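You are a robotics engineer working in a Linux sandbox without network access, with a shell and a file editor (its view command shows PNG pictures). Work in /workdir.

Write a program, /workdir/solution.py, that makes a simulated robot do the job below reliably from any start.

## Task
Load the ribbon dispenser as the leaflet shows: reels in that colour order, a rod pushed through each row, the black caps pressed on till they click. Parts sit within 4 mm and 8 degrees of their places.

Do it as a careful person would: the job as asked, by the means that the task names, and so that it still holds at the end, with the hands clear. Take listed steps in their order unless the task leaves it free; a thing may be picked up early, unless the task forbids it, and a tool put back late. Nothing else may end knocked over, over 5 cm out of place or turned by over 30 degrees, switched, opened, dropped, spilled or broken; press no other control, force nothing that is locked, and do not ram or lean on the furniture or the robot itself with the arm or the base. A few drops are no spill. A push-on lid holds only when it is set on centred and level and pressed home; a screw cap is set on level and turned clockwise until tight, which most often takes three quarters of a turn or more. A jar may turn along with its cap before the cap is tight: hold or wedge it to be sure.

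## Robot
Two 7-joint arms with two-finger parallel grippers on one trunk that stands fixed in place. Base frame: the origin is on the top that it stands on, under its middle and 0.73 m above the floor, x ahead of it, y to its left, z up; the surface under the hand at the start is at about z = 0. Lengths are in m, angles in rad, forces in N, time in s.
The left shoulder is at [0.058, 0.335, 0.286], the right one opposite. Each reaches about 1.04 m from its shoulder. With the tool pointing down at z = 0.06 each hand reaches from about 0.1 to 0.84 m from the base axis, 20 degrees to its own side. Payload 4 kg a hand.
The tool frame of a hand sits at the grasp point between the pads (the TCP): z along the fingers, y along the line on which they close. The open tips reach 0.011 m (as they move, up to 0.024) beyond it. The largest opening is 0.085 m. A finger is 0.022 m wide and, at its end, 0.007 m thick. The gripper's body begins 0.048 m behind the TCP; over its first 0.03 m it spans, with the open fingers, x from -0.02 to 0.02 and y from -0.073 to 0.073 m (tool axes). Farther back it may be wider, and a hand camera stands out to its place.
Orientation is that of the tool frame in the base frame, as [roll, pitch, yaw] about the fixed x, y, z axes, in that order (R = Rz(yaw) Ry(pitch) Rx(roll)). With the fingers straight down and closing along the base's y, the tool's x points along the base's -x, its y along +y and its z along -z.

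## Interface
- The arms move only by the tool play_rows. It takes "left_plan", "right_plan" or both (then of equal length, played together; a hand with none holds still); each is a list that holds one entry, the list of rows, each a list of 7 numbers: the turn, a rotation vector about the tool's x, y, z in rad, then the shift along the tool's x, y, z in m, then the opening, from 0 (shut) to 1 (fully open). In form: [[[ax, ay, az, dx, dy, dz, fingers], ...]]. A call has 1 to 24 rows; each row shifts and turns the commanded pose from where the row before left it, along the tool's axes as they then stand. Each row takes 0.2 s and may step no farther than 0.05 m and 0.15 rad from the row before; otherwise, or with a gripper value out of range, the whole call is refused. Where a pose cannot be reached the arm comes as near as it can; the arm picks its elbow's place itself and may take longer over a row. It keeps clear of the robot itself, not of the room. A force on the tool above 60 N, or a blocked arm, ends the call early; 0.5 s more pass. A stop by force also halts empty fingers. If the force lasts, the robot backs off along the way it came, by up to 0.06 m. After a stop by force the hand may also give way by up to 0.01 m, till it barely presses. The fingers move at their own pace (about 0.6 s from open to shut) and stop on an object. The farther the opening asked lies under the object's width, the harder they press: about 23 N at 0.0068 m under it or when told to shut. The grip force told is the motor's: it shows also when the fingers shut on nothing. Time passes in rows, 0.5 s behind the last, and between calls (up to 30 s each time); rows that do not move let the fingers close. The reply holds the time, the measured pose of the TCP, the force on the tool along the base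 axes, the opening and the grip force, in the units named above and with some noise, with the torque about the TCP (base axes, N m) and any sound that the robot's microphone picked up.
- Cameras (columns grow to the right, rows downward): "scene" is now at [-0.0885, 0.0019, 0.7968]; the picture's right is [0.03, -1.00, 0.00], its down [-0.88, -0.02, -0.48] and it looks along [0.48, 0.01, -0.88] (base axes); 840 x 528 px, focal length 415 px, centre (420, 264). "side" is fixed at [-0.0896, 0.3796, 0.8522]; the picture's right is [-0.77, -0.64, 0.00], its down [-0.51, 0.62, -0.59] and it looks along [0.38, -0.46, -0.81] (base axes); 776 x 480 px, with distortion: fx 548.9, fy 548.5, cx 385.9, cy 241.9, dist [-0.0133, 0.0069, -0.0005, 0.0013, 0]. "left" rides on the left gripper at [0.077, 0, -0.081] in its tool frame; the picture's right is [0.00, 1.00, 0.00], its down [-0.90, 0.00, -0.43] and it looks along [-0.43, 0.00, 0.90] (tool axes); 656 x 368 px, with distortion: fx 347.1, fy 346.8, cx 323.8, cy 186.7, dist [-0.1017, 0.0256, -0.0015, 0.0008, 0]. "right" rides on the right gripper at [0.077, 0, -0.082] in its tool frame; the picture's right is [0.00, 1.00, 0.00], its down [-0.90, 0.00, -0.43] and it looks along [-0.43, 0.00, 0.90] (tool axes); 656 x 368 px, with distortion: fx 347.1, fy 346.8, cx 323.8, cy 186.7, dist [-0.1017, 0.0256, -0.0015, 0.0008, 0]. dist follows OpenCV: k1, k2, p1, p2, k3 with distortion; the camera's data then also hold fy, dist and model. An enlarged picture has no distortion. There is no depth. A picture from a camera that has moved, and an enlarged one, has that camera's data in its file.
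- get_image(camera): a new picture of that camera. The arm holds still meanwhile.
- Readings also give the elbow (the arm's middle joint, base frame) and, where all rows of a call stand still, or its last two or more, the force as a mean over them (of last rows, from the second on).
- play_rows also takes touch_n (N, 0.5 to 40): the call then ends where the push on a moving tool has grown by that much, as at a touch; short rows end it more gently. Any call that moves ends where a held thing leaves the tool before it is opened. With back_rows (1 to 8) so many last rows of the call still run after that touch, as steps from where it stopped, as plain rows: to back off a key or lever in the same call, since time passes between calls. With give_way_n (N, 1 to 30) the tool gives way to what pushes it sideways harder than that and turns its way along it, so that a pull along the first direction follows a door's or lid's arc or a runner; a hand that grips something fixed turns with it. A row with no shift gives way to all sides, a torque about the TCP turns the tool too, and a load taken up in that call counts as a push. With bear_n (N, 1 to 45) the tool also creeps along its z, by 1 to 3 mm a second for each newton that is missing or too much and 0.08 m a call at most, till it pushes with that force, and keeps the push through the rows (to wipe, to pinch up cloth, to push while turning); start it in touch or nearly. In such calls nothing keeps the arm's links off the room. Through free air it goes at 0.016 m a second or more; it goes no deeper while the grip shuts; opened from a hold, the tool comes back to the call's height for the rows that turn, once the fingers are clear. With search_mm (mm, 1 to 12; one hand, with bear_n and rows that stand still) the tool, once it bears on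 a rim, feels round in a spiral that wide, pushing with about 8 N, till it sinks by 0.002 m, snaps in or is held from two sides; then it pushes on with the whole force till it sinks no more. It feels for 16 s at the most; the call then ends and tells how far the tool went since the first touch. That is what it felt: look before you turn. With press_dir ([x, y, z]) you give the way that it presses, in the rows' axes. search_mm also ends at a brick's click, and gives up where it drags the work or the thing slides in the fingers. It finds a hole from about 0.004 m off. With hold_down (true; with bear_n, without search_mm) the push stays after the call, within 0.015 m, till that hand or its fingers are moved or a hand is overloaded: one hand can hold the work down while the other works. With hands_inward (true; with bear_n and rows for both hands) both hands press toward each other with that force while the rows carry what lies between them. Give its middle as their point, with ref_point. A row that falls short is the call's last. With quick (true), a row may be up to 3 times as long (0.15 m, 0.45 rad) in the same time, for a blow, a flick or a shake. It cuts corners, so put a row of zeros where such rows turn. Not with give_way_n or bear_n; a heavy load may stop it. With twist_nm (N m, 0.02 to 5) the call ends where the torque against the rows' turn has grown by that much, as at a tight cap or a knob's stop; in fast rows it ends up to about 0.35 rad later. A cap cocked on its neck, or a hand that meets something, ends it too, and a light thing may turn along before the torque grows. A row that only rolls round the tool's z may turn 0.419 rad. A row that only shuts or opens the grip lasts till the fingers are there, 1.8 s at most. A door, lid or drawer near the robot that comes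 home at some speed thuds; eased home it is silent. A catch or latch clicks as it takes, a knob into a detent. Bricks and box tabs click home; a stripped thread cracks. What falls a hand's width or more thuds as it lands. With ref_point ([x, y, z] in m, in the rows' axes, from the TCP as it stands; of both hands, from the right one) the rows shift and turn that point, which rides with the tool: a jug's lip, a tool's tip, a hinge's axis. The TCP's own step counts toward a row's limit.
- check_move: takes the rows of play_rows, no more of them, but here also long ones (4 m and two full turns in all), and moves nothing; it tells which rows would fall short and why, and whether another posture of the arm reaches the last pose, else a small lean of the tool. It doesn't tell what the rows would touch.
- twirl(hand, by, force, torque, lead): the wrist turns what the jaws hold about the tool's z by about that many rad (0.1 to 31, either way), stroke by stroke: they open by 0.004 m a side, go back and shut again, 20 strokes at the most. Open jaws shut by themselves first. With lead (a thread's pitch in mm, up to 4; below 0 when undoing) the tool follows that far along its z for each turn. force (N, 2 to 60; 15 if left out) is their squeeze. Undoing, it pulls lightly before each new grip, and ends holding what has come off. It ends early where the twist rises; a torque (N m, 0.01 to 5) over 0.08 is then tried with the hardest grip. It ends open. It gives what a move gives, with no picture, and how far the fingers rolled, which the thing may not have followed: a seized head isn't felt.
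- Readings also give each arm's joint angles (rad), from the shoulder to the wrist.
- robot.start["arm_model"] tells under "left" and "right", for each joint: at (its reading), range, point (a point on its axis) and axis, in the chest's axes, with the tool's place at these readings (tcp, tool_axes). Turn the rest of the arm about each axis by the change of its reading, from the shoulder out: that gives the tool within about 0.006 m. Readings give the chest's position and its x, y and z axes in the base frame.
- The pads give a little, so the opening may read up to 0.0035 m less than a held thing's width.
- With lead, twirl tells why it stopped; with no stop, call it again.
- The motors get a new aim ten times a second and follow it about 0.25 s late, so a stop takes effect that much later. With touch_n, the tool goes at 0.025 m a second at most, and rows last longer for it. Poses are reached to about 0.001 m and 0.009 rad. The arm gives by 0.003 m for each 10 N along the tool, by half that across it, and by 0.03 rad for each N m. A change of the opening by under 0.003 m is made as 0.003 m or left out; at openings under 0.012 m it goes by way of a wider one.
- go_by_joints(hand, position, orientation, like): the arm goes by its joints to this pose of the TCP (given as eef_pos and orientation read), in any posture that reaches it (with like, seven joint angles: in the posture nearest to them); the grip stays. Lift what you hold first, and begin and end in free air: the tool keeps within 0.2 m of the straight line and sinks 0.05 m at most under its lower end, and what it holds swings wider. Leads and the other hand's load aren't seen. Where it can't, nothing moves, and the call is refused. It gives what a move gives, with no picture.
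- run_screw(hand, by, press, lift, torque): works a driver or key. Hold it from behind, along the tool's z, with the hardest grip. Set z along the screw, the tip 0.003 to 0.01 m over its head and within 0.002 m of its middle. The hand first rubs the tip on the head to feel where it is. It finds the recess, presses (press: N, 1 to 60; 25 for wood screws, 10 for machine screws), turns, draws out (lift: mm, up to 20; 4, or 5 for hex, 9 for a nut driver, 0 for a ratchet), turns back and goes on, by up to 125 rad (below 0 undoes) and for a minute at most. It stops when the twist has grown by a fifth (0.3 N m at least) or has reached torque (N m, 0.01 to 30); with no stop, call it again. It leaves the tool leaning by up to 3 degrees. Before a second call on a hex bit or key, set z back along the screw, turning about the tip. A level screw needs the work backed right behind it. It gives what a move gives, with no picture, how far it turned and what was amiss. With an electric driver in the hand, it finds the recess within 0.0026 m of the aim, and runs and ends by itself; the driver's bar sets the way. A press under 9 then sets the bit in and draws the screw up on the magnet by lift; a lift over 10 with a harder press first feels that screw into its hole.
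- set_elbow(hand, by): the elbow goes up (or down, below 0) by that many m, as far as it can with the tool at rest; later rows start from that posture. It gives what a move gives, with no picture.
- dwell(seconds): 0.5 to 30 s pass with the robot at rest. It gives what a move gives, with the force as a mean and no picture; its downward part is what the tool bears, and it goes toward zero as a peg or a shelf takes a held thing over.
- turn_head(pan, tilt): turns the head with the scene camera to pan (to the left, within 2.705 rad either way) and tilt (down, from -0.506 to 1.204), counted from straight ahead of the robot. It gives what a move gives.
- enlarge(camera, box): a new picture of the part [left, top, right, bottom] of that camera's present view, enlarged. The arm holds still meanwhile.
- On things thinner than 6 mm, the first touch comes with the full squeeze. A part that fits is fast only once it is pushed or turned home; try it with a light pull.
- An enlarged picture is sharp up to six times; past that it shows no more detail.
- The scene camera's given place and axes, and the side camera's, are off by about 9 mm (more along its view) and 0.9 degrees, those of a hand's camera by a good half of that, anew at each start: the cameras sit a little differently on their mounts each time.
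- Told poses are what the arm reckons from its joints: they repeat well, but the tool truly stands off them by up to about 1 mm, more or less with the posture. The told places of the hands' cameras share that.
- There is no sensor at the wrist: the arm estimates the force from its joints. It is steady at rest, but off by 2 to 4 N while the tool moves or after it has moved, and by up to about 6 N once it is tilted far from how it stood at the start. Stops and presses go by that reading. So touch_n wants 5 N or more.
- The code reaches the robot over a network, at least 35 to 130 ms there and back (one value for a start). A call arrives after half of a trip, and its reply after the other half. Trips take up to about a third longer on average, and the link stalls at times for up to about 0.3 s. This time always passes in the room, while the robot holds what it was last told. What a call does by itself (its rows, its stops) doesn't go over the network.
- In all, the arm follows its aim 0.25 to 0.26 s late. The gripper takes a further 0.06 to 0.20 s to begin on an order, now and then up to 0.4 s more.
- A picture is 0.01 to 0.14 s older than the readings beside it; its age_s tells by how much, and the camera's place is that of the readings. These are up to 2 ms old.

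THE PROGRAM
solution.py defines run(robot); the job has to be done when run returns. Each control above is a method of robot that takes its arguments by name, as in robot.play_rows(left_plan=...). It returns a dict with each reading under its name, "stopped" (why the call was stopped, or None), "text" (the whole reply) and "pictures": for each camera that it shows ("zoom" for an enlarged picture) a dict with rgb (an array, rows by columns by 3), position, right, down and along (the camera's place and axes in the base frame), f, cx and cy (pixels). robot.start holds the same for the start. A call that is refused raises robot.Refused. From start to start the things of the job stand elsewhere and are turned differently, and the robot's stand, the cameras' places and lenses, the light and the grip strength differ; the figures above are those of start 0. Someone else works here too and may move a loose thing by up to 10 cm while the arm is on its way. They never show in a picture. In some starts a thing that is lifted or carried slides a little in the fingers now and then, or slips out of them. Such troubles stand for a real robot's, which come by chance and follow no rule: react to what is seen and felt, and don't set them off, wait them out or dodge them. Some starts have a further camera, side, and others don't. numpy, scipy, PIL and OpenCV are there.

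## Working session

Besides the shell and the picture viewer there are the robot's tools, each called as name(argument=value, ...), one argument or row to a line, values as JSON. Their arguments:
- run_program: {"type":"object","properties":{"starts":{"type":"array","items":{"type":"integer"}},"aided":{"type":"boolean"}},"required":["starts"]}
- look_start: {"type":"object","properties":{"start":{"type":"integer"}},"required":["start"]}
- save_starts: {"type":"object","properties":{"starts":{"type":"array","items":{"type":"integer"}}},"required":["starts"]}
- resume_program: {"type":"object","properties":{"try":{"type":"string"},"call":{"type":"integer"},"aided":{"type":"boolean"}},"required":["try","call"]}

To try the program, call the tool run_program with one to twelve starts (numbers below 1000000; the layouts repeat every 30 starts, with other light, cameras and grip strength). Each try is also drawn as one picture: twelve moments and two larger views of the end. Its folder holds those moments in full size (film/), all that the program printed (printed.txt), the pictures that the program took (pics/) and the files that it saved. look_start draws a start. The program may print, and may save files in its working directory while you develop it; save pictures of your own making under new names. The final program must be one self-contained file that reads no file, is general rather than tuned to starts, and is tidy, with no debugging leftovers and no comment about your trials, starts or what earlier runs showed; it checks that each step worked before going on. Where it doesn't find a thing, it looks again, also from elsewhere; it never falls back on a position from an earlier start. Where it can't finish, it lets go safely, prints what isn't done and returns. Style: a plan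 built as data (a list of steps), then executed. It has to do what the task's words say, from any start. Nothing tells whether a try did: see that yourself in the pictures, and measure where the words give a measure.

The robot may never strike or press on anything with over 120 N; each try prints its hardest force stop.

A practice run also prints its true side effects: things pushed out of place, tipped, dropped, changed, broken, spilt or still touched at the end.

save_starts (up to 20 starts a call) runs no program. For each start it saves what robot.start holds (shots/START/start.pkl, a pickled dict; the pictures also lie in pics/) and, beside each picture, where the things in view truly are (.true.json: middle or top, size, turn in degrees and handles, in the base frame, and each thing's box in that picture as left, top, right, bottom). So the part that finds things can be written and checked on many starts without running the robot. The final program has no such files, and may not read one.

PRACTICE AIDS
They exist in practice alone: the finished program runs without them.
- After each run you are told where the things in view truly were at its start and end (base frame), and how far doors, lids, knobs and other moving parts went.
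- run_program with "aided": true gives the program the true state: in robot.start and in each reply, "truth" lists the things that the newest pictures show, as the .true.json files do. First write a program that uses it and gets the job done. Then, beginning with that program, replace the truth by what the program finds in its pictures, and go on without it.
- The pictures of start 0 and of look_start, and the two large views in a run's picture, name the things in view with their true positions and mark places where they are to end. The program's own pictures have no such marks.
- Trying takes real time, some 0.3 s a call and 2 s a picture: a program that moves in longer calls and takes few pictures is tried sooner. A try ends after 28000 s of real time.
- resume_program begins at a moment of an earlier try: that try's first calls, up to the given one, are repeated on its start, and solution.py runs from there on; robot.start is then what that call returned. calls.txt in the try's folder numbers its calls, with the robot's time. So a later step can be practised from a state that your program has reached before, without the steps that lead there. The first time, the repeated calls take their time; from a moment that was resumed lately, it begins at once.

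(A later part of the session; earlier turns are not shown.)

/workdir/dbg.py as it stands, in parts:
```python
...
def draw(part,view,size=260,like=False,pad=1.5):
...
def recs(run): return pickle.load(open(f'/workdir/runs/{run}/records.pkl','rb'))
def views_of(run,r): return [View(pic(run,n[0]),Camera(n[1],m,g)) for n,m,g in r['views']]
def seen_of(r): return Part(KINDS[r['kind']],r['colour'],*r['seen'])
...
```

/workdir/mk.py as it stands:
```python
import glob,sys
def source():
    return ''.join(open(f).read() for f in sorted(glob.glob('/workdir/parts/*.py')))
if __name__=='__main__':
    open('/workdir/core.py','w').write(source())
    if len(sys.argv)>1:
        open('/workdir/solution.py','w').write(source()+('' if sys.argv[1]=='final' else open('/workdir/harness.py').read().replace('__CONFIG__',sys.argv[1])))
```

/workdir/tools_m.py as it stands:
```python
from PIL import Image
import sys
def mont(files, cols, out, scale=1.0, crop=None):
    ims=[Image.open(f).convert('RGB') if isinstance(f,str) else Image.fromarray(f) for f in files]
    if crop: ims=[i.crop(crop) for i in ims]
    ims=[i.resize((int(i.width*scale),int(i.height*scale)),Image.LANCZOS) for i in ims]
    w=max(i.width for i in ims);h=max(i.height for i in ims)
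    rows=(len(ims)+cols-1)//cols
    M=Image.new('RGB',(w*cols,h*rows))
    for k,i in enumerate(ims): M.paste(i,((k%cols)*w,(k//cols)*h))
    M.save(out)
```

```bash
cd /workdir && sed -n '/STEP black cap of the near row try 1/,$p' runs/019_start17/log.txt | grep -v 'shows_done.*\(reel\|rod\) True' | cut -c1-140 | head -42; echo; sed -n '/STEP black cap of the near row try 1/,/try 2/p' runs/019_start11/log.txt | grep -v 'shows_done' | cut -c1-140; grep -h 'shows_done.*cap' runs/019*/log.txt; python3 - <<'E'
from dbg import *
ims=[]
for run in('019_start1','019_start17'):
  R=[r for r in recs(run) if r['kind']=='cap' and r['who']=='match']
  for r in R[:4]: ims.append(draw(seen_of(r),views_of(run,r)[0],200,pad=2))
mont(ims,4,'v/a.png')
E
```

```text
STEP black cap of the near row try 1 call 268 t 451.0 real 418 cpu 81
   inspect [271, 274] black cap score 0.67 at [171.4 157.8  21.3] axis [0.01, -1.0, 0.04] err [-0.6 -1.2 -0.7] true yaw 0.0 tilt 90
   feel left 277 calls 1 True [0.3 0.  0.2] F [ 1.3  1.  -0.2] w 34.3
   fit [280] scene 0.60 [284.3 -21.1   0.8] ([0.285, -0.019, 0.036], -90.0)
   feel right 283 calls 1 True [-0.6  0.1 -0.6] F [1.9 2.3 0.4] w 0.0
   feel right 284 calls 1 True [ 0.6 -3.2  0.3] F [2.5 2.  1.5] w 0.0
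   check_hold [286] black cap score 0.56 at [244.4  80.5  42.8] axis [0.0, -1.0, 0.02] err [-0.6 -2.5  0.8] true yaw -25.0 tilt 88
   feel left 288 calls 1 True [-0.1  2.1 -0. ] F [2.7 6.1 0.6] w 19.2
   squeeze 2 False 9.1 -3.9 y 65.0 -134.9
   squeeze 2 False 10.3 -8.2 y 64.9 -134.6
   squeeze 2 False 13.2 -14.4 y 64.8 -134.3
   squeeze 2 False 17.1 -17.5 y 64.7 -134.2
   squeeze 2 False 20.4 -22.9 y 64.6 -134.0
   squeeze 2 False 23.4 -28.3 y 64.5 -133.9
   squeeze 2 False 26.6 -34.9 y 64.5 -133.8
   squeeze 2 False 29.7 -40.1 y 64.5 -133.5
   squeeze 2 False 32.7 -45.2 y 64.5 -133.4
   squeeze 2 False 34.2 -50.0 y 64.5 -133.3
   squeeze 2 False 35.0 -55.7 y 64.5 -133.1
   call 300 heard None stopped stopped in row 2 (right hand): the force on the tool passed its limit at 60 N (the readings are from after th
   squeeze 2 False 4.4 -3.4 y 65.2 -133.7
   squeeze 2 False 8.3 -9.2 y 65.0 -133.5
   squeeze 2 False 10.1 -11.5 y 64.9 -133.4
   squeeze 2 False 12.9 -16.6 y 64.9 -133.2
   squeeze 2 False 15.9 -22.2 y 64.8 -133.0
   squeeze 0 False 4.4 -5.9 y 64.9 -133.4
   squeeze -25 False 2.0 2.6 y 88.6 -157.5
PRINT black cap of the near row: the cap didn't click
   fit [314] scene 0.56 [284.  -20.8   0.8] 
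   shows_done 315 scene black cap True 0.51 0.56
STEP black cap of the near row try 2 call 315 t 522.5 real 533 cpu 90
   inspect [318, 321] black cap score 0.49 at [244.   67.8  41.4] axis [0.0, 0.96, 0.3] err [0.  1.8 0.4] true yaw 0.0 tilt 90
   feel left 323 calls 1 True [ 0.2  0.2 -0.2] F [1.7 2.1 1.5] w 0.0
   feel right 325 calls 1 True [0.1 0.4 0.1] F [2.7 1.1 4.3] w 0.0
   feel right 326 calls 1 True [ 1.  -3.3 -0.2] F [ 0.9 -0.8  0.1] w 0.0
   feel left 327 calls 1 True [-0.5  1.8 -0.2] F [1.2 6.2 0.8] w 0.0
   squeeze 2 False 11.5 -9.1 y 89.6 -136.0
   squeeze 2 False 15.5 -11.5 y 89.3 -135.8
   call 330 heard snap stopped None
   squeeze 2 True 18.2 -14.3 y 89.3 -135.0
   squeeze 0 True 4.9 -2.4 y 89.3 -135.8
   squeeze -25 True 0.1 1.2 y 114.0 -160.2

STEP black cap of the near row try 1 call 264 t 456.7 real 417 cpu 80
   inspect [267, 270] black cap score 0.72 at [171.5 160.1  20.4] axis [-0.01, -1.0, 0.04] err [-0.5  1.1 -1.6] true yaw 0.0 tilt 90
   feel left 273 calls 1 True [ 0.  -0.3  0.3] F [-0.8 -0.2 -0.3] w 33.9
   fit [276] scene 0.57 [284.7 -18.7  -0.6] ([0.285, -0.019, 0.036], -90.0)
PRINT black cap of the near row: the black cap needs a better grip
   feel left 279 calls 3 False [-0.4  0.5  9.5] F [ 2.3  0.7 -0.6] w 19.1
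   fit [286] scene 0.58 [284.7 -18.8  -0.8] 
STEP black cap of the near row try 2 call 287 t 501.1 real 467 cpu 91
   shows_done 259 left black cap False 0.23 0.27
   shows_done 265 scene black cap True 0.52 0.6
   shows_done 297 left black cap False 0.32 0.48
   shows_done 303 scene black cap True 0.51 0.61
   shows_done 303 scene black cap True 0.5 0.59
   shows_done 258 left black cap False 0.37 0.5
   shows_done 264 scene black cap True 0.51 0.54
   shows_done 287 scene black cap True 0.5 0.54
   shows_done 318 left black cap False 0.35 0.51
   shows_done 324 scene black cap True 0.51 0.53
   shows_done 324 scene black cap True 0.48 0.56
   shows_done 262 left black cap False 0.34 0.48
   shows_done 268 scene black cap True 0.49 0.53
   shows_done 315 scene black cap True 0.51 0.56
   shows_done 336 left black cap True 0.71 0.71
   shows_done 342 scene black cap True 0.48 0.54
   shows_done 342 scene black cap True 0.46 0.51
```

View /workdir/v/a.png

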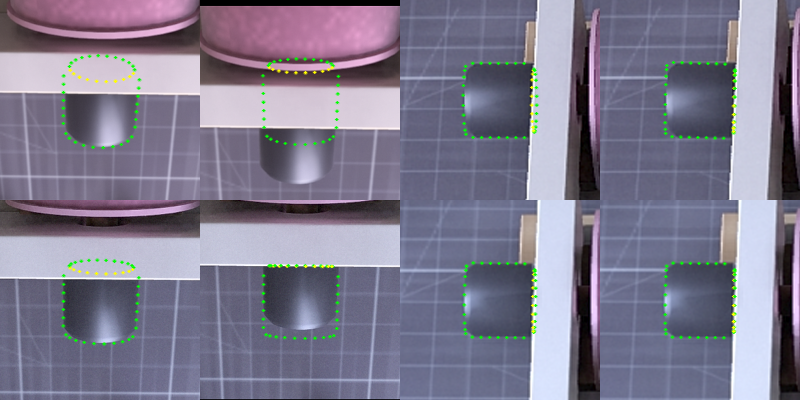

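```bash
cd /workdir && wc -l parts/* harness.py mk.py && cat parts/h_job.py
```

```text
   90 parts/a_base.py
  165 parts/b_view.py
  137 parts/c_dispenser.py
  201 parts/d_parts.py
   59 parts/e_leaflet.py
  234 parts/f_arm.py
  245 parts/g_bench.py
  383 parts/h_job.py
  102 harness.py
    7 mk.py
 1623 total
# ---------------------------------------------------------------- the job

TRIES, PLACE_TOLERANCE, ANGLE_TOLERANCE = 8, 0.004, np.radians(8)
ROD_HOME, CAP_HOME = -WALL_OUT - ROD_NECK, WALL_OUT + CAP_END
ROD_STARTED = 0.06  # a rod this deep in its row stays there when let go
POCKET_OFFSETS = np.array([0, 1, -1, 0.5, -0.5, 2, -2, 1.5, -1.5, 3, -3]) / 1000
HOLE_OFFSETS = 0.0025 * np.array([0 * Z, Z, -Z, X, -X])
HARDEST_PRESS = 38


@dataclass(eq=False)
class Step:
    """One part, the action that fits it, and where its middle ends in the dispenser's frame."""
    action: Callable
    part: Part
    place: np.ndarray
    row: str
    tries: int = 0

    @property
    def sense(self):
        """How the part's axis ends, along the rods or against them."""
        return -1 if self.part.kind is CAP else 1

    def __str__(self):
        return f"{self.part} of the {self.row} row"


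def make_plan(colours):
    rows = (("far", ROW_X), ("near", -ROW_X))
    pockets = [(row, x, (k - 1.5) * PITCH) for row, x in rows for k in range(4)]
    return ([Step(Job.seat_reel, Part(REEL, colour), np.array([x, y, AXLE_Z]), row)
             for colour, (row, x, y) in zip(colours, pockets)] +
            [Step(Job.thread_rod, Part(ROD, "wood"), np.array([x, ROD_HOME, AXLE_Z]), row) for row, x in rows] +
            [Step(Job.press_cap, Part(CAP, "black"), np.array([x, CAP_HOME, AXLE_Z]), row) for row, x in rows])


class Job(Bench):
    """The actions on the parts, and the running of the plan."""

    def __init__(self, robot):
        super().__init__(robot)
        self.plan, self.troubles = [], (Trouble, robot.Refused)

    def grasps(self, arm, part, fuss):
        """Ways to grip the part as (cost, pose). With some fuss, their order changes from try to try."""
        kind = part.kind
        for way, pitch, (rank, along) in product((1, -1), np.arange(-10, 11) * 0.155, enumerate(kind.grips)):
            if kind is ROD and abs(pitch) > 0.2:
                continue
            axis = way * np.array([np.cos(pitch), 0, np.sin(pitch)])
            hold = Part(kind, part.colour, kind.depth * Z - along * axis, axis)
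            upright = holding(hold, part.centre, part.axis)
            for roll in np.arange(-31, 32) * 0.1:
                pose = upright.turned(roll * part.axis, part.centre)
                if pose.R[2, 2] < -0.55:
                    cost = 3 * abs(pitch) + pose.tilt + 0.4 * rank + 0.2 * angle_between(pose.R[:, 0], arm.inward)
                    yield cost + fuss * RANDOM.random(), pose

    def grasp(self, part, fuss):
        """Shuts the part's hand on it, in the best way that is free."""
        arm, kind, options = self.arms[part.kind.hand], part.kind, []
        for _, pose in sorted(self.grasps(arm, part, fuss), key=lambda option: option[0]):
            if arm.reaches(pose) and arm.reaches(pose.back(0.05)):
                options.append((min(self.room(arm, pose.back(back), opening, part) for back, opening in
                                    ((0, kind.width), (0, kind.opening), (0.025, kind.opening))), pose))
                if options[-1][0] > 0.0005:
                    break
        room, pose = max(options, key=lambda option: option[0], default=(-1, None))
        if room < -0.003:
            raise Trouble(f"the fingers can't get at the {part}")
        self.travel(arm, pose.back(0.055), kind.opening)
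        arm.go(pose.back(0.03))
        if not arm.feel(pose, 8, 0.002):
            raise Trouble(f"something is in the way to the {part}")
        arm.take(part)
        return arm

    def fetch(self, step):
        """Grips the step's part and takes it out of where it lies."""
        self.misses.append(replace(step.part))
        arm = self.grasp(step.part, 0.5 * max(0, step.tries - 2))
        self.misses.pop()
        self.lift(arm)
        self.track_dispenser()
        return arm

    def lift(self, arm):
        """Raises what the hand holds, once a rod's tip is drawn out of its row."""
        tip = arm.held(arm.pose).at(ROD_TIP)
        if arm.part.kind is ROD and self.dispenser.hides(tip):
            arm.go(arm.aim.moved(-(self.dispenser.local(tip)[1] + WALL_OUT + 0.012) * self.dispenser.way), step=0.01)
        arm.go(arm.aim.moved(0.03 * Z), step=0.015)

    def depth(self, part, step):
        """How far the tip of a rod is in the step's row, or its rod's tip in a cap; below zero if it isn't."""
        x, y, z = self.dispenser.local(part.at(ROD_TIP) if part.kind is ROD else part.centre) - step.place * [1, 0, 1]
        if np.hypot(x, z) > 0.01 or y < -WALL_OUT or part.kind is CAP and y < WALL_OUT:
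            return -1
        return y + WALL_OUT if part.kind is ROD else ROD_HOME + ROD_TIP + CAP_END - y

    def check_hold(self, arm):
        """Sees how the part lies in the fingers now."""
        guess, closing = arm.held(arm.pose), arm.pose.R[:, 1]
        views = [self.look_at(arm, guess)]
        if guess.kind is ROD:
            views.append(self.zoom(guess.centre, 0.15))

        def between_pads(states):
            aside = (states[:, :3] - arm.pose.p) @ closing
            return np.column_stack([states[:, :3] - np.outer(aside - np.clip(aside, -0.001, 0.001), closing),
                                    unit(states[:, 3:] - np.outer(states[:, 3:] @ closing, closing))])

        states = np.concatenate([poses_near(guess.centre, spread, guess.axis, spread / guess.kind.reach, 1000)
                                 for spread in (0.002, 0.006)])
        seen = guess.match(views, states, between_pads)
        if seen.score < 0.8 * SURE:
            raise Trouble(f"the {seen} can't be made out in the fingers")
        arm.note_hold(seen)

    def usable(self, arm, pose):
        """The pose, if the hand can work in it with its present hold."""
        if abs(arm.hold.axis[2]) > 0.4 or not arm.reaches(pose) or self.room(arm, pose, arm.hold.kind.width) < -0.0005:
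            raise Trouble(f"the {arm.part} needs a better grip")
        return pose

    def resting_poses(self, arm):
        """Poses that set the held part on a free spot of the board, as (cost, pose)."""
        things = [part for part in self.parts + self.stands if part is not arm.part and part.centre is not None]
        axes = [turn(angle * Z) @ self.dispenser.way for angle in np.arange(8) * np.pi / 4] + [Z, -Z]
        for x, y, axis in product((-0.02, 0.02, 0.06), np.linspace(-0.28, 0.28, 9), axes):
            lain = replace(arm.hold, centre=self.dispenser.at([x, y, 0]), axis=axis)
            lain.centre += (BOARD_Z - lain.points()[:, 2].min()) * Z
            points = lain.points()
            room = min(0.08, self.dispenser.free_round(points), *(thing.distance(points).min() for thing in things))
            for roll in np.arange(-3, 3.2, 0.25) if room > 0.02 else ():
                pose = holding(arm.hold, lain.centre, axis, roll)
                effort = 0.3 * norm(rotvec(pose.R.T @ arm.aim.R)) + norm(pose.p - arm.aim.p)
                if pose.tilt < 1.0:
                    yield 5 * abs(axis[2]) + pose.tilt + effort - 25 * room, pose

    def lay_down(self, arm):
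        """Sets what the hand holds on a free spot, with its axis level if that can be."""
        for _, pose in sorted(self.resting_poses(arm), key=lambda option: option[0]):
            if arm.reaches(pose) and self.room(arm, pose, arm.hold.kind.opening) > -0.001:
                self.travel(arm, pose.moved(0.025 * Z))
                arm.feel(pose.moved(-0.012 * Z), 6, 0.002, 0.003)
                arm.release()
                return
        raise Trouble(f"there is no free spot for the {arm.part}")

    def in_place(self, seen, step):
        return (norm(seen.centre - self.dispenser.at(step.place)) < PLACE_TOLERANCE and
                abs(seen.axis @ self.dispenser.way) > np.cos(ANGLE_TOLERANCE))

    def shows_done(self, view, step):
        """Whether the view bears out the step's part in its place, and no pose near it much better."""
        place, way = self.dispenser.at(step.place), step.sense * self.dispenser.way

        def match(shift, wobble):
            low, high = np.r_[place - shift, way - wobble], np.r_[place + shift, way + wobble]
            return step.part.match([view], RANDOM.uniform(low, high, (1500, 6)),
                                   lambda states: with_unit_axes(np.clip(states, low, high)), EXACT[1:-1],
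                                   self.dispenser.hides).score

        return match(0.002, 0.03) > max(0.75 * SURE, 0.8 * match(0.012, 0.3))

    def note_done(self, step):
        step.part.centre, step.part.axis = self.dispenser.at(step.place), step.sense * self.dispenser.way
        if step.part not in self.fitted:
            self.fitted.append(step.part)

    def confirm(self, step, view):
        if not self.shows_done(view, step):
            raise Trouble(f"the {step.part} isn't seen in its place")

    def seat_reel(self, step):
        """Lowers the reel into its pocket, feeling for it along the row if it lands on a divider."""
        if self.in_place(step.part, step):
            return self.note_done(step)
        arm = self.fetch(step)
        seat, way = self.dispenser.at(step.place), self.dispenser.way
        self.travel(arm, self.usable(arm, arm.placing(seat, way)).moved(0.055 * Z))
        for offset in POCKET_OFFSETS:
            self.check_hold(arm)
            goal = self.usable(arm, arm.placing(seat, way)).moved(offset * way)
            arm.go(goal.moved(0.022 * Z), step=0.015)
            if arm.feel(goal.moved(-0.002 * Z), 6, 0.006, 0.004):
                arm.release()
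                self.note_done(step)
                arm.go(arm.aim.moved(0.055 * Z), step=0.02)
                return self.confirm(step, arm.look())
            arm.go(goal.moved(0.035 * Z), step=0.015)
        raise Trouble(f"the {step.part} won't go into its pocket")

    def start_rod(self, step):
        """Takes the rod and pushes it in as far as the fingers can follow."""
        arm = self.fetch(step)
        way, mouth = self.dispenser.way, self.dispenser.at([step.place[0], -WALL_OUT, AXLE_Z])
        before = mouth - (ROD_TIP + 0.012) * way
        self.travel(arm, self.usable(arm, arm.placing(before, way)))
        for offset in HOLE_OFFSETS:
            self.check_hold(arm)
            start = self.usable(arm, arm.placing(before, way)).moved(offset)
            stroke = (mouth - start.p) @ way - 0.016
            if stroke < ROD_STARTED + 0.012:
                raise Trouble("the rod needs a better grip")
            arm.go(start, step=0.01)
            if arm.feel(start.moved(stroke * way), 10, 0.004):
                arm.release()
                arm.go(arm.aim.moved(0.045 * Z), step=0.02)
                return
            arm.go(start, step=0.01)
        raise Trouble("the rod won't go into its row")

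    def get_behind(self, arm, point, way):
        """Brings the shut fingers down a little short of the point."""
        self.travel(arm, arm.behind(point - 0.012 * way, way).moved(0.04 * Z), 0)
        if not arm.feel(arm.behind(point - 0.012 * way, way), 8, 0.002, 0.01):
            raise Trouble(f"something is in the way of the {arm.side} fingers")

    def thread_rod(self, step):
        """Starts the rod in its row, and pushes it home by its head with the shut fingers."""
        rod, arm = step.part, self.arms["right"]
        if self.in_place(rod, step):
            return self.note_done(step)
        if self.depth(rod, step) < ROD_STARTED:
            self.start_rod(step)
        way, home = self.dispenser.way, self.dispenser.at(step.place + ROD_END * Y)
        self.get_behind(arm, home + (rod.at(ROD_END) - home) @ way * way, way)
        if arm.feel(arm.behind(home + 0.004 * way, way), 10, 0.007):
            self.note_done(step)
        else:
            rod.centre = self.dispenser.at(step.place) + (arm.pose.p - arm.behind(home, way).p) @ way * way
        arm.go(arm.aim.moved(-0.01 * way), arm.aim.moved(0.05 * Z - 0.01 * way), step=0.02)
        self.confirm(step, self.zoom(rod.centre, 0.16))

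    def start_cap(self, step):
        """Slips the held cap over the rod's tip, feeling round for it if it doesn't go on."""
        arm, way = self.arms["left"], self.dispenser.way
        for offset in HOLE_OFFSETS:
            self.check_hold(arm)
            goal = self.usable(arm, arm.placing(self.dispenser.at(step.place), -way)).moved(offset)
            arm.go(goal.moved(0.02 * way), step=0.01)
            if arm.feel(goal, 8, 0.008, 0.002):
                return
            arm.go(goal.moved(0.02 * way), step=0.01)
        raise Trouble("the cap won't go onto the rod's tip")

    def close_in(self, shift, step, measured=False):
        """Moves both hands at once toward each other along the rods, from their aims or from where they are."""
        goals = {arm: (arm.pose if measured else arm.aim).moved(shift * arm.inward[1] * self.dispenser.way)
                 for arm in self.arms.values()}
        plans = {f"{arm.side}_plan": arm.rows([goal] * 3, step) for arm, goal in goals.items()}
        count = max(map(len, plans.values()))
        reply = self.robot.play_rows(**{name: [rows + rows[-1:] * (count - len(rows))] for name, rows in plans.items()})
        for arm, goal in goals.items():
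            arm.read(reply)
            arm.aim = arm.pose if reply["stopped"] else goal

    def press_cap(self, step):
        """Presses the cap on till it clicks, while the right hand backs the rod's head."""
        left, right = self.arms["left"], self.arms["right"]
        loose = self.depth(step.part, step) < 0
        if loose:
            self.fetch(step)
        way, home = self.dispenser.way, self.dispenser.at(step.place)
        if loose:
            self.travel(left, self.usable(left, left.placing(home, -way)).moved(0.02 * way))
        else:
            self.get_behind(left, step.part.centre + CAP_END * way, -way)
        head = self.dispenser.at([step.place[0], ROD_HOME + ROD_END, AXLE_Z])
        self.get_behind(right, head, way)
        right.feel(right.behind(head + 0.005 * way, way), 7, 0.008, 0.002)
        left.clicked = False
        if loose:
            self.start_cap(step)
        else:
            left.feel(left.behind(home + CAP_END * way, -way), 8, 0.008, 0.002)
        for _ in range(16):
            if left.clicked or left.force @ way > HARDEST_PRESS:
                break
            self.close_in(0.002, 0.004)
        pressed_home = left.clicked or left.force @ way > HARDEST_PRESS
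        self.close_in(0, 0.01, measured=True)
        if loose:
            left.release()
        if pressed_home:
            self.note_done(step)
        self.close_in(-0.025, 0.01)
        for arm in (right, left):
            arm.go(arm.aim.moved(0.06 * Z), step=0.02)
        if not pressed_home:
            raise Trouble("the cap didn't click")
        self.confirm(step, self.look_at(left, step.part))

    def free_hands(self):
        """Draws the hands back from the work, has them set down what they hold, and sends them to rest."""
        for arm in self.arms.values():
            if arm.part:
                self.lift(arm)
            elif arm.aim.p[2] < TRAVEL_HEIGHTS[0]:
                arm.go(arm.aim.back(0.05), step=0.02)
        for arm in self.arms.values():
            if arm.part:
                self.make_way(arm)
                self.lay_down(arm)
                arm.go(arm.aim.back(0.05), step=0.02)
        self.make_way()

    def review(self):
        """Looks over all that is fitted, and takes up again any step whose part isn't seen in place."""
        self.free_hands()
        if not self.track_dispenser():
            self.find_dispenser()
        view = self.zoom(self.dispenser.at(AXLE_Z * Z), 0.16)
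        for step in self.plan:
            if step.part in self.fitted:
                self.note_done(step)
                if not (self.shows_done(view, step) or
                        self.inspect(step.part, replace(step.part), False) and self.in_place(step.part, step)):
                    print(f"{step}: not in its place after all")
                    self.fitted.remove(step.part)
        self.make_way()

    def perform(self, step):
        step.tries += 1
        self.locate(step.part)
        step.action(self, step)

    def undone(self):
        return [step for step in self.plan if step.part not in self.fitted]

    def persist(self, action):
        """Runs an action, up to three times if it meets with trouble."""
        for left in (2, 1, 0):
            try:
                return action()
            except self.troubles as trouble:
                if not left:
                    raise
                print(f"Once more: {trouble}")

    def execute(self, plan):
        """Takes the steps in their order, with a review after each sort of part and after any trouble."""
        self.plan, self.parts = plan, [step.part for step in plan]
        self.survey(self.board_views(), REEL, ROD)
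        self.stands = [replace(part) for part in self.parts]
        while self.undone():
            step = self.undone()[0]
            if step.tries == TRIES:
                raise Trouble(f"the {step} failed {TRIES} times")
            try:
                self.perform(step)
                if any(other.part.kind is step.part.kind for other in self.undone()):
                    continue
            except self.troubles as trouble:
                print(f"{step}: {trouble}")
            self.persist(self.review)

    def give_up(self):
        """Leaves the hands empty and clear. What can't be set on a free spot is set down where it is."""
        with suppress(*self.troubles):
            self.free_hands()
        for arm in self.arms.values():
            with suppress(*self.troubles):
                if arm.part:
                    arm.feel(arm.aim.moved(-arm.aim.p[2] * Z), 6, 0.002)
                    arm.release()
                arm.go(arm.aim.raised(0.2))


def run(robot):
    job = Job(robot)
    try:
        job.persist(job.ready_arms)
        job.persist(job.calibrate)
        job.execute(make_plan(job.persist(job.read_leaflet)))
        print("Done: the dispenser is loaded.")
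    except job.troubles as trouble:
        job.give_up()
        print(f"Stopped: {trouble}")
        print("Not done:", ", ".join(map(str, job.undone())) or ("the last check" if job.plan else "the whole job"))
```

```bash
cd /workdir && cat parts/a_base.py parts/f_arm.py harness.py mk.py rep.py
```

```text
"""Load the ribbon dispenser: reels in the leaflet's order, two rods, two caps.

Lengths are in metres and angles in radians. The dispenser's frame has its origin on the
table under its middle, x away from the robot and y along the rods, from head to cap.
"""
from contextlib import suppress
from dataclasses import dataclass, field, replace
from functools import cache, partial
from itertools import product, zip_longest
from typing import Callable, NamedTuple

import cv2
import numpy as np
from scipy.optimize import linear_sum_assignment
from scipy.spatial.transform import Rotation

X, Y, Z = np.eye(3)
RANDOM = np.random.default_rng(0)


class Trouble(Exception):
    """An action did not come out as meant; the step may be tried again."""


# ---------------------------------------------------------------- geometry

def turn(vector):
    return Rotation.from_rotvec(vector).as_matrix()


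def rotvec(matrix):
    return Rotation.from_matrix(matrix).as_rotvec()


def norm(v):
    return np.sqrt(np.einsum("...i,...i", v, v))


def unit(v):
    return v / (norm(v)[..., None] + 1e-12)


def flat(v):
    return v * [1, 1, 0]


def heading(angle):
    return np.array([np.cos(angle), np.sin(angle), 0.0])


def angle_between(a, b):
    return np.arccos(np.clip(unit(a) @ unit(b), -1, 1))


def angle_about(axis, a, b):
    return np.arctan2(np.cross(a, b) @ axis, a @ b)


def frame(x, z=-Z):
    """Axes with this x, and z as near to the given one as it can be."""
    x = unit(x)
    z = unit(z - (z @ x) * x)
    return np.column_stack([x, np.cross(z, x), z])


def swing(a, b):
    """The shortest rotation that takes direction a to direction b."""
    return turn(unit(np.cross(a, b)) * angle_between(a, b))


def box(x, y, z):
    return np.sort([x, y, z], axis=1).T


def box_distance(points, boxes):
    """Signed distance of each point from the nearest of the boxes."""
    out = np.maximum(boxes[:, 0] - points[:, None], points[:, None] - boxes[:, 1])
    return (norm(np.maximum(out, 0)) + np.minimum(out.max(2), 0)).min(1)


def hidden(points, eye, boxes):
    """Which of the points a box hides from the eye."""
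    ray = eye - points + 1e-9
    start = points + 0.0008 * unit(ray)
    near = (boxes[:, 0] + 1e-4 - start[:, None]) / ray[:, None]
    far = (boxes[:, 1] - 1e-4 - start[:, None]) / ray[:, None]
    enter, leave = np.minimum(near, far).max(2), np.maximum(near, far).min(2)
    return ((leave > np.maximum(enter, 0)) & (enter < 1)).any(1)


# ---------------------------------------------------------------- the arms

WIDEST, LEAST_SPAN, MOST_SPAN = 0.085, 0.258, 0.70
CAMERA_SEAT, CAMERA_WAY = np.array([0.077, 0, -0.081]), np.array([-0.43, 0, 0.90])


class Pose(NamedTuple):
    """A place and axes of the tool."""
    p: np.ndarray
    R: np.ndarray

    def at(self, local):
        return self.p + local @ self.R.T

    def moved(self, shift):
        return Pose(self.p + shift, self.R)

    def back(self, distance):
        return self.moved(-distance * self.R[:, 2])

    def raised(self, height):
        return self.moved(max(0, height - self.p[2]) * Z)

    def turned(self, vector, pivot):
        return Pose(pivot + turn(vector) @ (self.p - pivot), turn(vector) @ self.R)

    def toward(self, other, share):
        return Pose(self.p + share * (other.p - self.p), self.R @ turn(share * rotvec(self.R.T @ other.R)))

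    @property
    def tilt(self):
        return angle_between(self.R[:, 2], -Z)


def finger_reach(opening):
    """How far the finger tips stand beyond the TCP."""
    return 0.024 - 0.057 * (1 - np.sqrt(1 - (opening / 0.114 - 0.103) ** 2))


@cache
def hand_points(opening):
    """Points all over the pads, finger links, body, wrist and camera, in the tool's frame."""
    tip, gap = finger_reach(opening), opening / 2
    blocks = [((-0.011, 0.011), (gap, gap + 0.007), (tip - 0.037, tip), 0.008),
              ((-0.0135, 0.0135), (gap, gap + 0.025), (-0.048, tip - 0.037), 0.014),
              ((-0.02, 0.02), (0, 0.073), (-0.078, -0.048), 0.02),
              ((-0.04, 0.04), (0, 0.045), (-0.33, -0.085), 0.045),
              ((0.045, 0.1), (0, 0.025), (-0.115, -0.068), 0.028)]
    half = np.array([point for *spans, cell in blocks for point in
                     product(*(np.linspace(a, b, int(np.ceil((b - a) / cell)) + 1) for a, b in spans))])
    return np.concatenate([half, half * [1, -1, 1]])


def holding(hold, centre, axis, roll=0.0):
    """The pose that puts a held part (given in the tool's frame) there, rolled about its axis."""
    closing = np.cross(axis, Z if abs(axis[2]) < 0.99 else X) * np.copysign(1, hold.axis[0])
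    R = turn(roll * axis) @ frame(axis, closing) @ frame(hold.axis, Y).T
    return Pose(centre - R @ hold.centre, R)


class Arm:
    """One arm: its readings, the pose that it was last told, and what it holds."""

    def __init__(self, robot, side):
        self.robot, self.side, self.camera = robot, side, Camera(side)
        self.inward = -Y if side == "left" else Y
        self.rest = Pose(np.array([0.36, 0, 0.36]) - 0.4 * self.inward, frame(self.inward))
        model = robot.start["arm_model"][side]
        points, axes = np.array(model["point"]), np.array(model["axis"])
        self.shoulder = np.array([*points[0, :2], points[1, 2]]) + robot.start["chest position"]
        links = np.diff([points[1], points[3], points[5], model["tcp"]], axis=0)
        self.upper, self.lower, self.hand = norm(links)
        self.roll_signs = np.sign((axes[::2] * [Z, *links]).sum(1))
        self.part, self.hold, self.clicked = None, None, False
        self.read(robot.start)
        self.aim, self.opening = self.pose, self.width

    def read(self, reply):
        self.pose = Pose(np.array(reply[f"{self.side}_eef_pos"]),
                         Rotation.from_euler("xyz", reply[f"{self.side}_orientation"]).as_matrix())
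        self.width, self.force = reply[f"{self.side}_width"], np.array(reply[f"{self.side}_wrist_force"])
        self.clicked |= any(sound in str(reply.get("heard")) for sound in ("snap", "click"))

    def look(self):
        return View(self.robot.get_image(camera=self.side)["pictures"][self.side], self.camera)

    def wrist(self, pose):
        return pose.back(self.hand).p - self.shoulder

    def posture(self, pose):
        """The joint angles that reach the pose with the elbow straight up."""
        wrist, tool = self.wrist(pose), pose.R[:, 2]
        across = unit(np.cross(Z, wrist))
        elbow = np.arccos(np.clip((wrist @ wrist - self.upper ** 2 - self.lower ** 2)
                                  / (2 * self.upper * self.lower), -1, 1))
        lift = angle_between(Z, wrist) - np.arctan2(self.lower * np.sin(elbow), self.upper + self.lower * np.cos(elbow))
        forearm = turn((lift + elbow) * across) @ Z
        hinge = unit(np.cross(forearm, tool))
        rolls = self.roll_signs * [angle_about(Z, Y, across), 0, angle_about(forearm, across, hinge),
                                   angle_about(tool, hinge, -pose.R[:, 1])]
        return np.insert(rolls, [1, 2, 3], [lift, elbow, angle_between(forearm, tool)])

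    def reaches(self, pose):
        return (LEAST_SPAN - 0.002 < norm(self.wrist(pose)) < MOST_SPAN and
                (abs(self.posture(pose)) < [2.2, 2.0, 1, 3, 2.0, 1.95, 2.7]).all())

    def leaned(self, pose, axis=Y, pivot=None, least=LEAST_SPAN):
        """The pose, leaned about the axis just so far that the wrist keeps clear of the shoulder."""
        axis = axis * np.sign(np.cross(axis, -pose.R[:, 2]) @ (pose.p - self.shoulder + 0.1 * X))
        for angle in np.arange(0, 0.9, 0.01):
            leaned = pose.turned(angle * axis, pose.p if pivot is None else pivot)
            if norm(self.wrist(leaned)) >= least:
                break
        return leaned

    def unwound(self, start, end):
        """Poses on the way from start to end by which the last joint stays within its range."""
        twist = self.roll_signs[3] * (self.posture(end)[6] - self.posture(start)[6]) * Z
        twist = twist if norm(twist) > 2 else 0 * Z
        plain = Pose(end.p, end.R @ turn(-twist))
        return [Pose(p, R @ turn(share * twist)) for share in np.linspace(0, 1, 7)
                for p, R in [start.toward(plain, share)]]

    def rows(self, way, step):
        """The rows of play_rows that lead along these poses."""
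        rows, last = [], self.aim
        for start, end in zip([self.aim, *way], way):
            count = int(max(norm(end.p - start.p) / step, norm(rotvec(start.R.T @ end.R)) / 0.13) + 0.999) or 1
            for k in range(1, count + 1):
                pose = start.toward(end, k / count)
                pose = pose if end is way[-1] and k == count else self.leaned(pose, least=LEAST_SPAN - 0.006)
                pieces = int(norm(rotvec(last.R.T @ pose.R)) / 0.145) + 1
                for left in range(pieces, 0, -1):
                    then = last.toward(pose, 1 / left)
                    rows.append([*rotvec(last.R.T @ then.R).tolist(), *((then.p - last.p) @ last.R).tolist(),
                                 min(1.0, float(self.opening) / WIDEST)])
                    last = then
        return rows

    def arrived(self, reply, goal, free):
        """Takes in the reply to a move, and tells whether it ran to its end. Raises if it went wrong."""
        self.read(reply)
        short = norm(self.pose.p - goal.p) > (0.006 if free else 0.015) or norm(rotvec(goal.R.T @ self.pose.R)) > 0.15
        self.aim = self.pose if reply["stopped"] or short else goal.toward(self.pose, 0.4 if free else 0)
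        if self.part and self.width < self.part.kind.width - 0.004:
            part = self.let_be()
            raise Trouble(f"the {part} slipped out of the fingers")
        if short and not reply["stopped"]:
            raise Trouble(f"the {self.side} arm fell short of its aim")
        return not reply["stopped"]

    def go(self, *way, step=0.04, opening=None, touch=None, free=True):
        """Moves along the poses. With a touch force it tells whether it got there; else a stop raises."""
        self.opening = self.opening if opening is None else opening
        rows, options = self.rows(way, step), {"touch_n": touch} if touch else {}
        for first in range(0, len(rows), 24):
            reply = self.robot.play_rows(**{f"{self.side}_plan": [rows[first:first + 24]]}, **options)
            if reply["stopped"]:
                break
        done = self.arrived(reply, way[-1], free and not touch)
        if not done and not touch:
            raise Trouble(f"the {self.side} arm was stopped: {reply['stopped']}")
        return done

    def feel(self, goal, force, slack, step=0.005):
        """Feels its way straight to the goal, and tells whether it came within the slack of it.

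        The force is only an estimate, so a touch counts once it has come twice at the same place.
        """
        way, left = unit(goal.p - self.aim.p), np.inf
        for _ in range(8):
            done = self.go(goal, step=step, touch=force)
            before, left = left, (goal.p - self.pose.p) @ way
            if done or left < slack:
                return True
            if left > before - 0.0015:
                break
            self.go(goal.moved(-(left + 0.003) * way))
        return False

    def grip(self, opening):
        self.go(self.aim, opening=opening, free=False)

    def take(self, part):
        """Shuts the fingers on the part."""
        self.grip(0)
        if abs(self.width - part.kind.width + 0.001) > 0.0035:
            self.grip(min(WIDEST, max(part.kind.opening, self.width + 0.012)))
            raise Trouble(f"the fingers did not shut on the {part} as they should")
        self.part = part
        self.note_hold(part)

    def note_hold(self, seen):
        """Keeps how the part lies in the tool's frame, where the pads centre it between them."""
        centre, axis = np.array([seen.centre - self.pose.p, seen.axis]) @ self.pose.R
        axis = unit(axis * [1, 0, 1])
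        self.hold = Part(seen.kind, seen.colour, centre * [1, 0, 1], axis)

    def held(self, pose):
        """The held part as it would lie with the tool at that pose."""
        return Part(self.hold.kind, self.hold.colour, pose.at(self.hold.centre), pose.R @ self.hold.axis)

    def let_be(self):
        """Notes that the part is no longer held, and where it was left."""
        part, left = self.part, self.held(self.pose)
        part.centre, part.axis, self.part, self.hold = left.centre, left.axis, None, None
        return part

    def release(self):
        self.grip(self.let_be().kind.width + 0.011)

    def placing(self, centre, axis):
        """The pose, as upright as can be, that puts the held part there."""
        if self.hold.kind is REEL:
            axis = axis * np.sign((axis @ self.inward) * self.hold.axis[0])
        return self.leaned(holding(self.hold, centre, axis), axis, centre)

    def behind(self, point, way):
        """The pose in which the front corner of the shut fingers lies just under that point."""
        R, corner = frame(way + 0.365 * Z), point - 0.003 * Z
        return self.leaned(Pose(corner - R @ [0.011, 0, finger_reach(0)], R), way, corner)

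    def get_ready(self):
        """Goes to the rest pose in the posture from which the whole job is within reach."""
        self.go(self.aim.raised(self.rest.p[2]))
        if self.side == "right":
            self.go(Pose(self.rest.p, self.aim.R))
        reply = self.robot.go_by_joints(hand=self.side, position=self.rest.p.tolist(),
                                        orientation=Rotation.from_matrix(self.rest.R).as_euler("xyz").tolist(),
                                        like=self.posture(self.rest).tolist())
        if not self.arrived(reply, self.rest, True):
            raise Trouble(f"the {self.side} arm was stopped: {reply['stopped']}")




# ======== development harness ========
import pickle, time as _time, traceback
np.set_printoptions(precision=1, suppress=True, linewidth=200)
LOG = open('log.txt', 'w'); RECORDS = []; _print = print
CONFIG = __CONFIG__
def log(*a): LOG.write(' '.join(map(str, a)) + '\n'); LOG.flush()
def print(*a): log('PRINT', *a); _print(*a)
class Spy:
    def __init__(s, robot): s.r = robot; s.start = robot.start; s.Refused = robot.Refused; s.n = 0; s.t = 0; s.truth = []; s.drop = None
    def __getattr__(s, name):
        def call(**kw):
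            s.n += 1
            r = getattr(s.r, name)(**kw); s.t = r.get('time', s.t)
            for k, p in (r.get('pictures') or {}).items(): p['n'] = (s.n, k); p['truth'] = r.get('truth', [])
            s.text = r.get('text')
            if r.get('heard') or (r.get('stopped') and 'touch_n' not in kw): log('   call', s.n, 'heard', r.get('heard'), 'stopped', r.get('stopped'))
            return r
        return call
_vinit = View.__init__
def _init(s, picture, camera): _vinit(s, picture, camera); s.n = picture.get('n'); s.truth = picture.get('truth', [])
View.__init__ = _init
def true_error(seen, views):
    key = {'rod': 'rod', 'cap': 'cap', 'reel': seen.colour + ' ribbon'}[seen.kind.name]
    T = [t for v in views for t in v.truth if key in t['name']]
    if not T: return None, ''
    t = min(T, key=lambda t: norm(seen.centre - t['centre']))
    return t, 'err %s true yaw %s tilt %s' % ((seen.centre - t['centre']) * 1000, t.get('yaw'), t.get('tilt'))
_match = Part.match
def match(s, views, states, *a, **kw):
    import sys
    seen = _match(s, views, states, *a, **kw); t, e = true_error(seen, views); who = sys._getframe(1).f_code.co_name
    if who == 'match': SCORES.append(round(float(seen.score), 2))
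    else: log('   %s %s %s score %.2f at %s axis %s %s' % (who, [v.n[0] for v in views], seen, seen.score, seen.centre * 1000, np.round(seen.axis, 2).tolist(), e))
    RECORDS.append(dict(who=who, kind=s.kind.name, colour=s.colour, views=[(v.n, v.camera.mount.copy(), v.camera.grey.copy()) for v in views], seen=(seen.centre, seen.axis, seen.score), truth=t, guess=states.mean(0), poses={k: tuple(a.pose) for k, a in JOB.arms.items()}, place=JOB.dispenser.place.copy()))
    return seen
Part.match = match
SCORES = []; _done = Job.shows_done
def shows_done(s, view, step):
    SCORES.clear(); r = _done(s, view, step); log('   shows_done', view.n[0], view.camera.name, step.part, r, *SCORES); return r
Job.shows_done = shows_done
_fit = Dispenser.fit
def fit(s, views, *a):
    r = _fit(s, views, *a)
    if a[1] == 0.003: return r
    pass; T = [t for v in views for t in v.truth if 'dispenser' in t['name']]
    log('   fit', [v.n[0] for v in views], views[0].camera.name, '%.2f' % r, s.place * 1000, T and (T[0]['centre'], T[0]['yaw']) or ''); return r
Dispenser.fit = fit
_arrived = Arm.arrived
def arrived(s, reply, goal, free):
    try: return _arrived(s, reply, goal, free)
    except Trouble as t:
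        log('   TROUBLE call', SPY.n, t, 'goal', goal.p * 1000, 'off', (s.pose.p - goal.p) * 1000, 'joints', np.round(reply[s.side + '_joint angles'], 2).tolist(), reply['text'][:300].split('time:')[0]); raise
Arm.arrived = arrived
_feel = Arm.feel
def feel(s, goal, *a):
    n = SPY.n; r = _feel(s, goal, *a); log('   feel', s.side, n + 1, 'calls', SPY.n - n, r, (s.pose.p - goal.p) * 1000, 'F', s.force, 'w %.1f' % (s.width * 1000)); return r
Arm.feel = feel
_sight = Bench.sightings
def sightings(s, part, views):
    r = _sight(s, part, views); log('   sightings', [v.n[0] for v in views], part, *['%.2f%s' % (x.score, np.round(x.centre * 1000).astype(int)) for x in r[:4]]); return r
Bench.sightings = sightings
_perform = Job.perform
def perform(s, step):
    global STEP
    STEP = step; log('STEP', step, 'try', step.tries + 1, 'call', SPY.n, 't', SPY.t, 'real %.0f cpu %.0f' % (_time.time() - T0, _time.process_time())); _perform(s, step)
Job.perform = perform
_squeeze = Job.close_in
def squeeze(s, shift, *a, **kw):
    _squeeze(s, shift, *a, **kw); L, R = s.arms['left'], s.arms['right']; log('   squeeze %.0f' % (shift * 1000), L.clicked, L.force[1], R.force[1], 'y %.1f %.1f' % (L.pose.p[1] * 1000, R.pose.p[1] * 1000))
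Job.close_in = squeeze
_travel = Bench.travel
def travel(s, arm, goal, opening=None):
    key = '%s %s' % (STEP.part.colour, STEP.row) if STEP else None
    if arm.part and key in DROPS:
        share, spin = DROPS.pop(key); mid = arm.aim.raised(0.11).toward(goal.raised(0.11), share); mid = mid.turned(np.array(spin, float), mid.p)
        arm.go(arm.aim.raised(0.11), mid); log('   DROP', key)
        SPY.play_rows(**{arm.side + '_plan': [[[0] * 6 + [(arm.part.kind.width + 0.012) / 0.085]]]}); arm.grip(0)
    _travel(s, arm, goal, opening)
Bench.travel = travel
_jinit = Job.__init__
def jinit(s, robot):
    global JOB
    JOB = s; _jinit(s, robot)
Job.__init__ = jinit
_run = run
def run(robot):
    global SPY, T0, STEP, DROPS
    SPY = Spy(robot); T0 = _time.time(); STEP = None
    DROPS = dict(CONFIG.get('drops', {}))
    if CONFIG.get('random'):
        g = np.random.default_rng(int(abs(robot.start['left_eef_pos'][0] * 1e4 + robot.start['pictures']['scene']['rgb'].sum() % 1000)))
        keys = [c + ' far' for c in ('yellow', 'orange', 'red', 'pink')] + [c + ' near' for c in ('purple', 'blue', 'teal', 'green')]
        n = CONFIG['random']
        for k in [*g.choice(keys, n[0], False), *g.choice(['wood far', 'wood near'], n[1], False), *g.choice(['black far', 'black near'], n[2], False)]:
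            DROPS[str(k)] = (g.uniform(0.1, 1), g.normal(size=3) * CONFIG.get('spin', 0.15))
        log('DROPS', DROPS)
    try: _run(SPY)
    except Exception: print(traceback.format_exc()[-900:])
    log('END calls', SPY.n, 't', SPY.t, 'real %.0f' % (_time.time() - T0))
    pickle.dump(RECORDS, open('records.pkl', 'wb'))
import glob,sys
def source():
    return ''.join(open(f).read() for f in sorted(glob.glob('/workdir/parts/*.py')))
if __name__=='__main__':
    open('/workdir/core.py','w').write(source())
    if len(sys.argv)>1:
        open('/workdir/solution.py','w').write(source()+('' if sys.argv[1]=='final' else open('/workdir/harness.py').read().replace('__CONFIG__',sys.argv[1])))
# one compact line per try from the harness log
import sys,re,glob,numpy as np
for f in sorted(sum((glob.glob(f'/workdir/runs/{a}*/log.txt') for a in sys.argv[1:]),[])):
    L=open(f).read().split('\n'); out=[f.split('/')[-2]]
    def sc(pat): 
        v=[float(m.group(1)) for l in L for m in [re.search(pat+r'.*?score (\d\.\d+)',l)] if m]; return '%d-%d'%(min(v)*100,max(v)*100) if v else '-'
    out+=['insp']+[sc(r'inspect .*? %s '%k) for k in('reel','rod','cap')]+['hold']+[sc(r'check_hold .*? %s '%k) for k in('reel','rod','cap')]
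    d={k:[float(l.split()[-2]) for l in L if 'shows_done' in l and f' {k} ' in l] for k in('reel','rod','cap')}
    out+=['done']+['%d'%(100*min(v)) if v else '-' for v in d.values()]+['F%d'%sum('shows_done' in l and 'False' in l for l in L)]
    out+=['feelF%d'%sum('   feel' in l and 'False' in l for l in L),'fit',*['%d'%(100*float(re.search(r' (\d\.\d\d) ',l).group(1))) for l in L if '   fit ' in l][:4]]
    out+=['snap',*[l.split()[3] for a,l in zip(L,L[1:]) if 'heard snap' in a and 'squeeze' in l],L[-2].replace('END ','')]
    print(*out)
    for l in L:
        if 'TROUBLE' in l or 'stopped' in l and 'stopped None' not in l: print('    ',l.strip()[:210])
```

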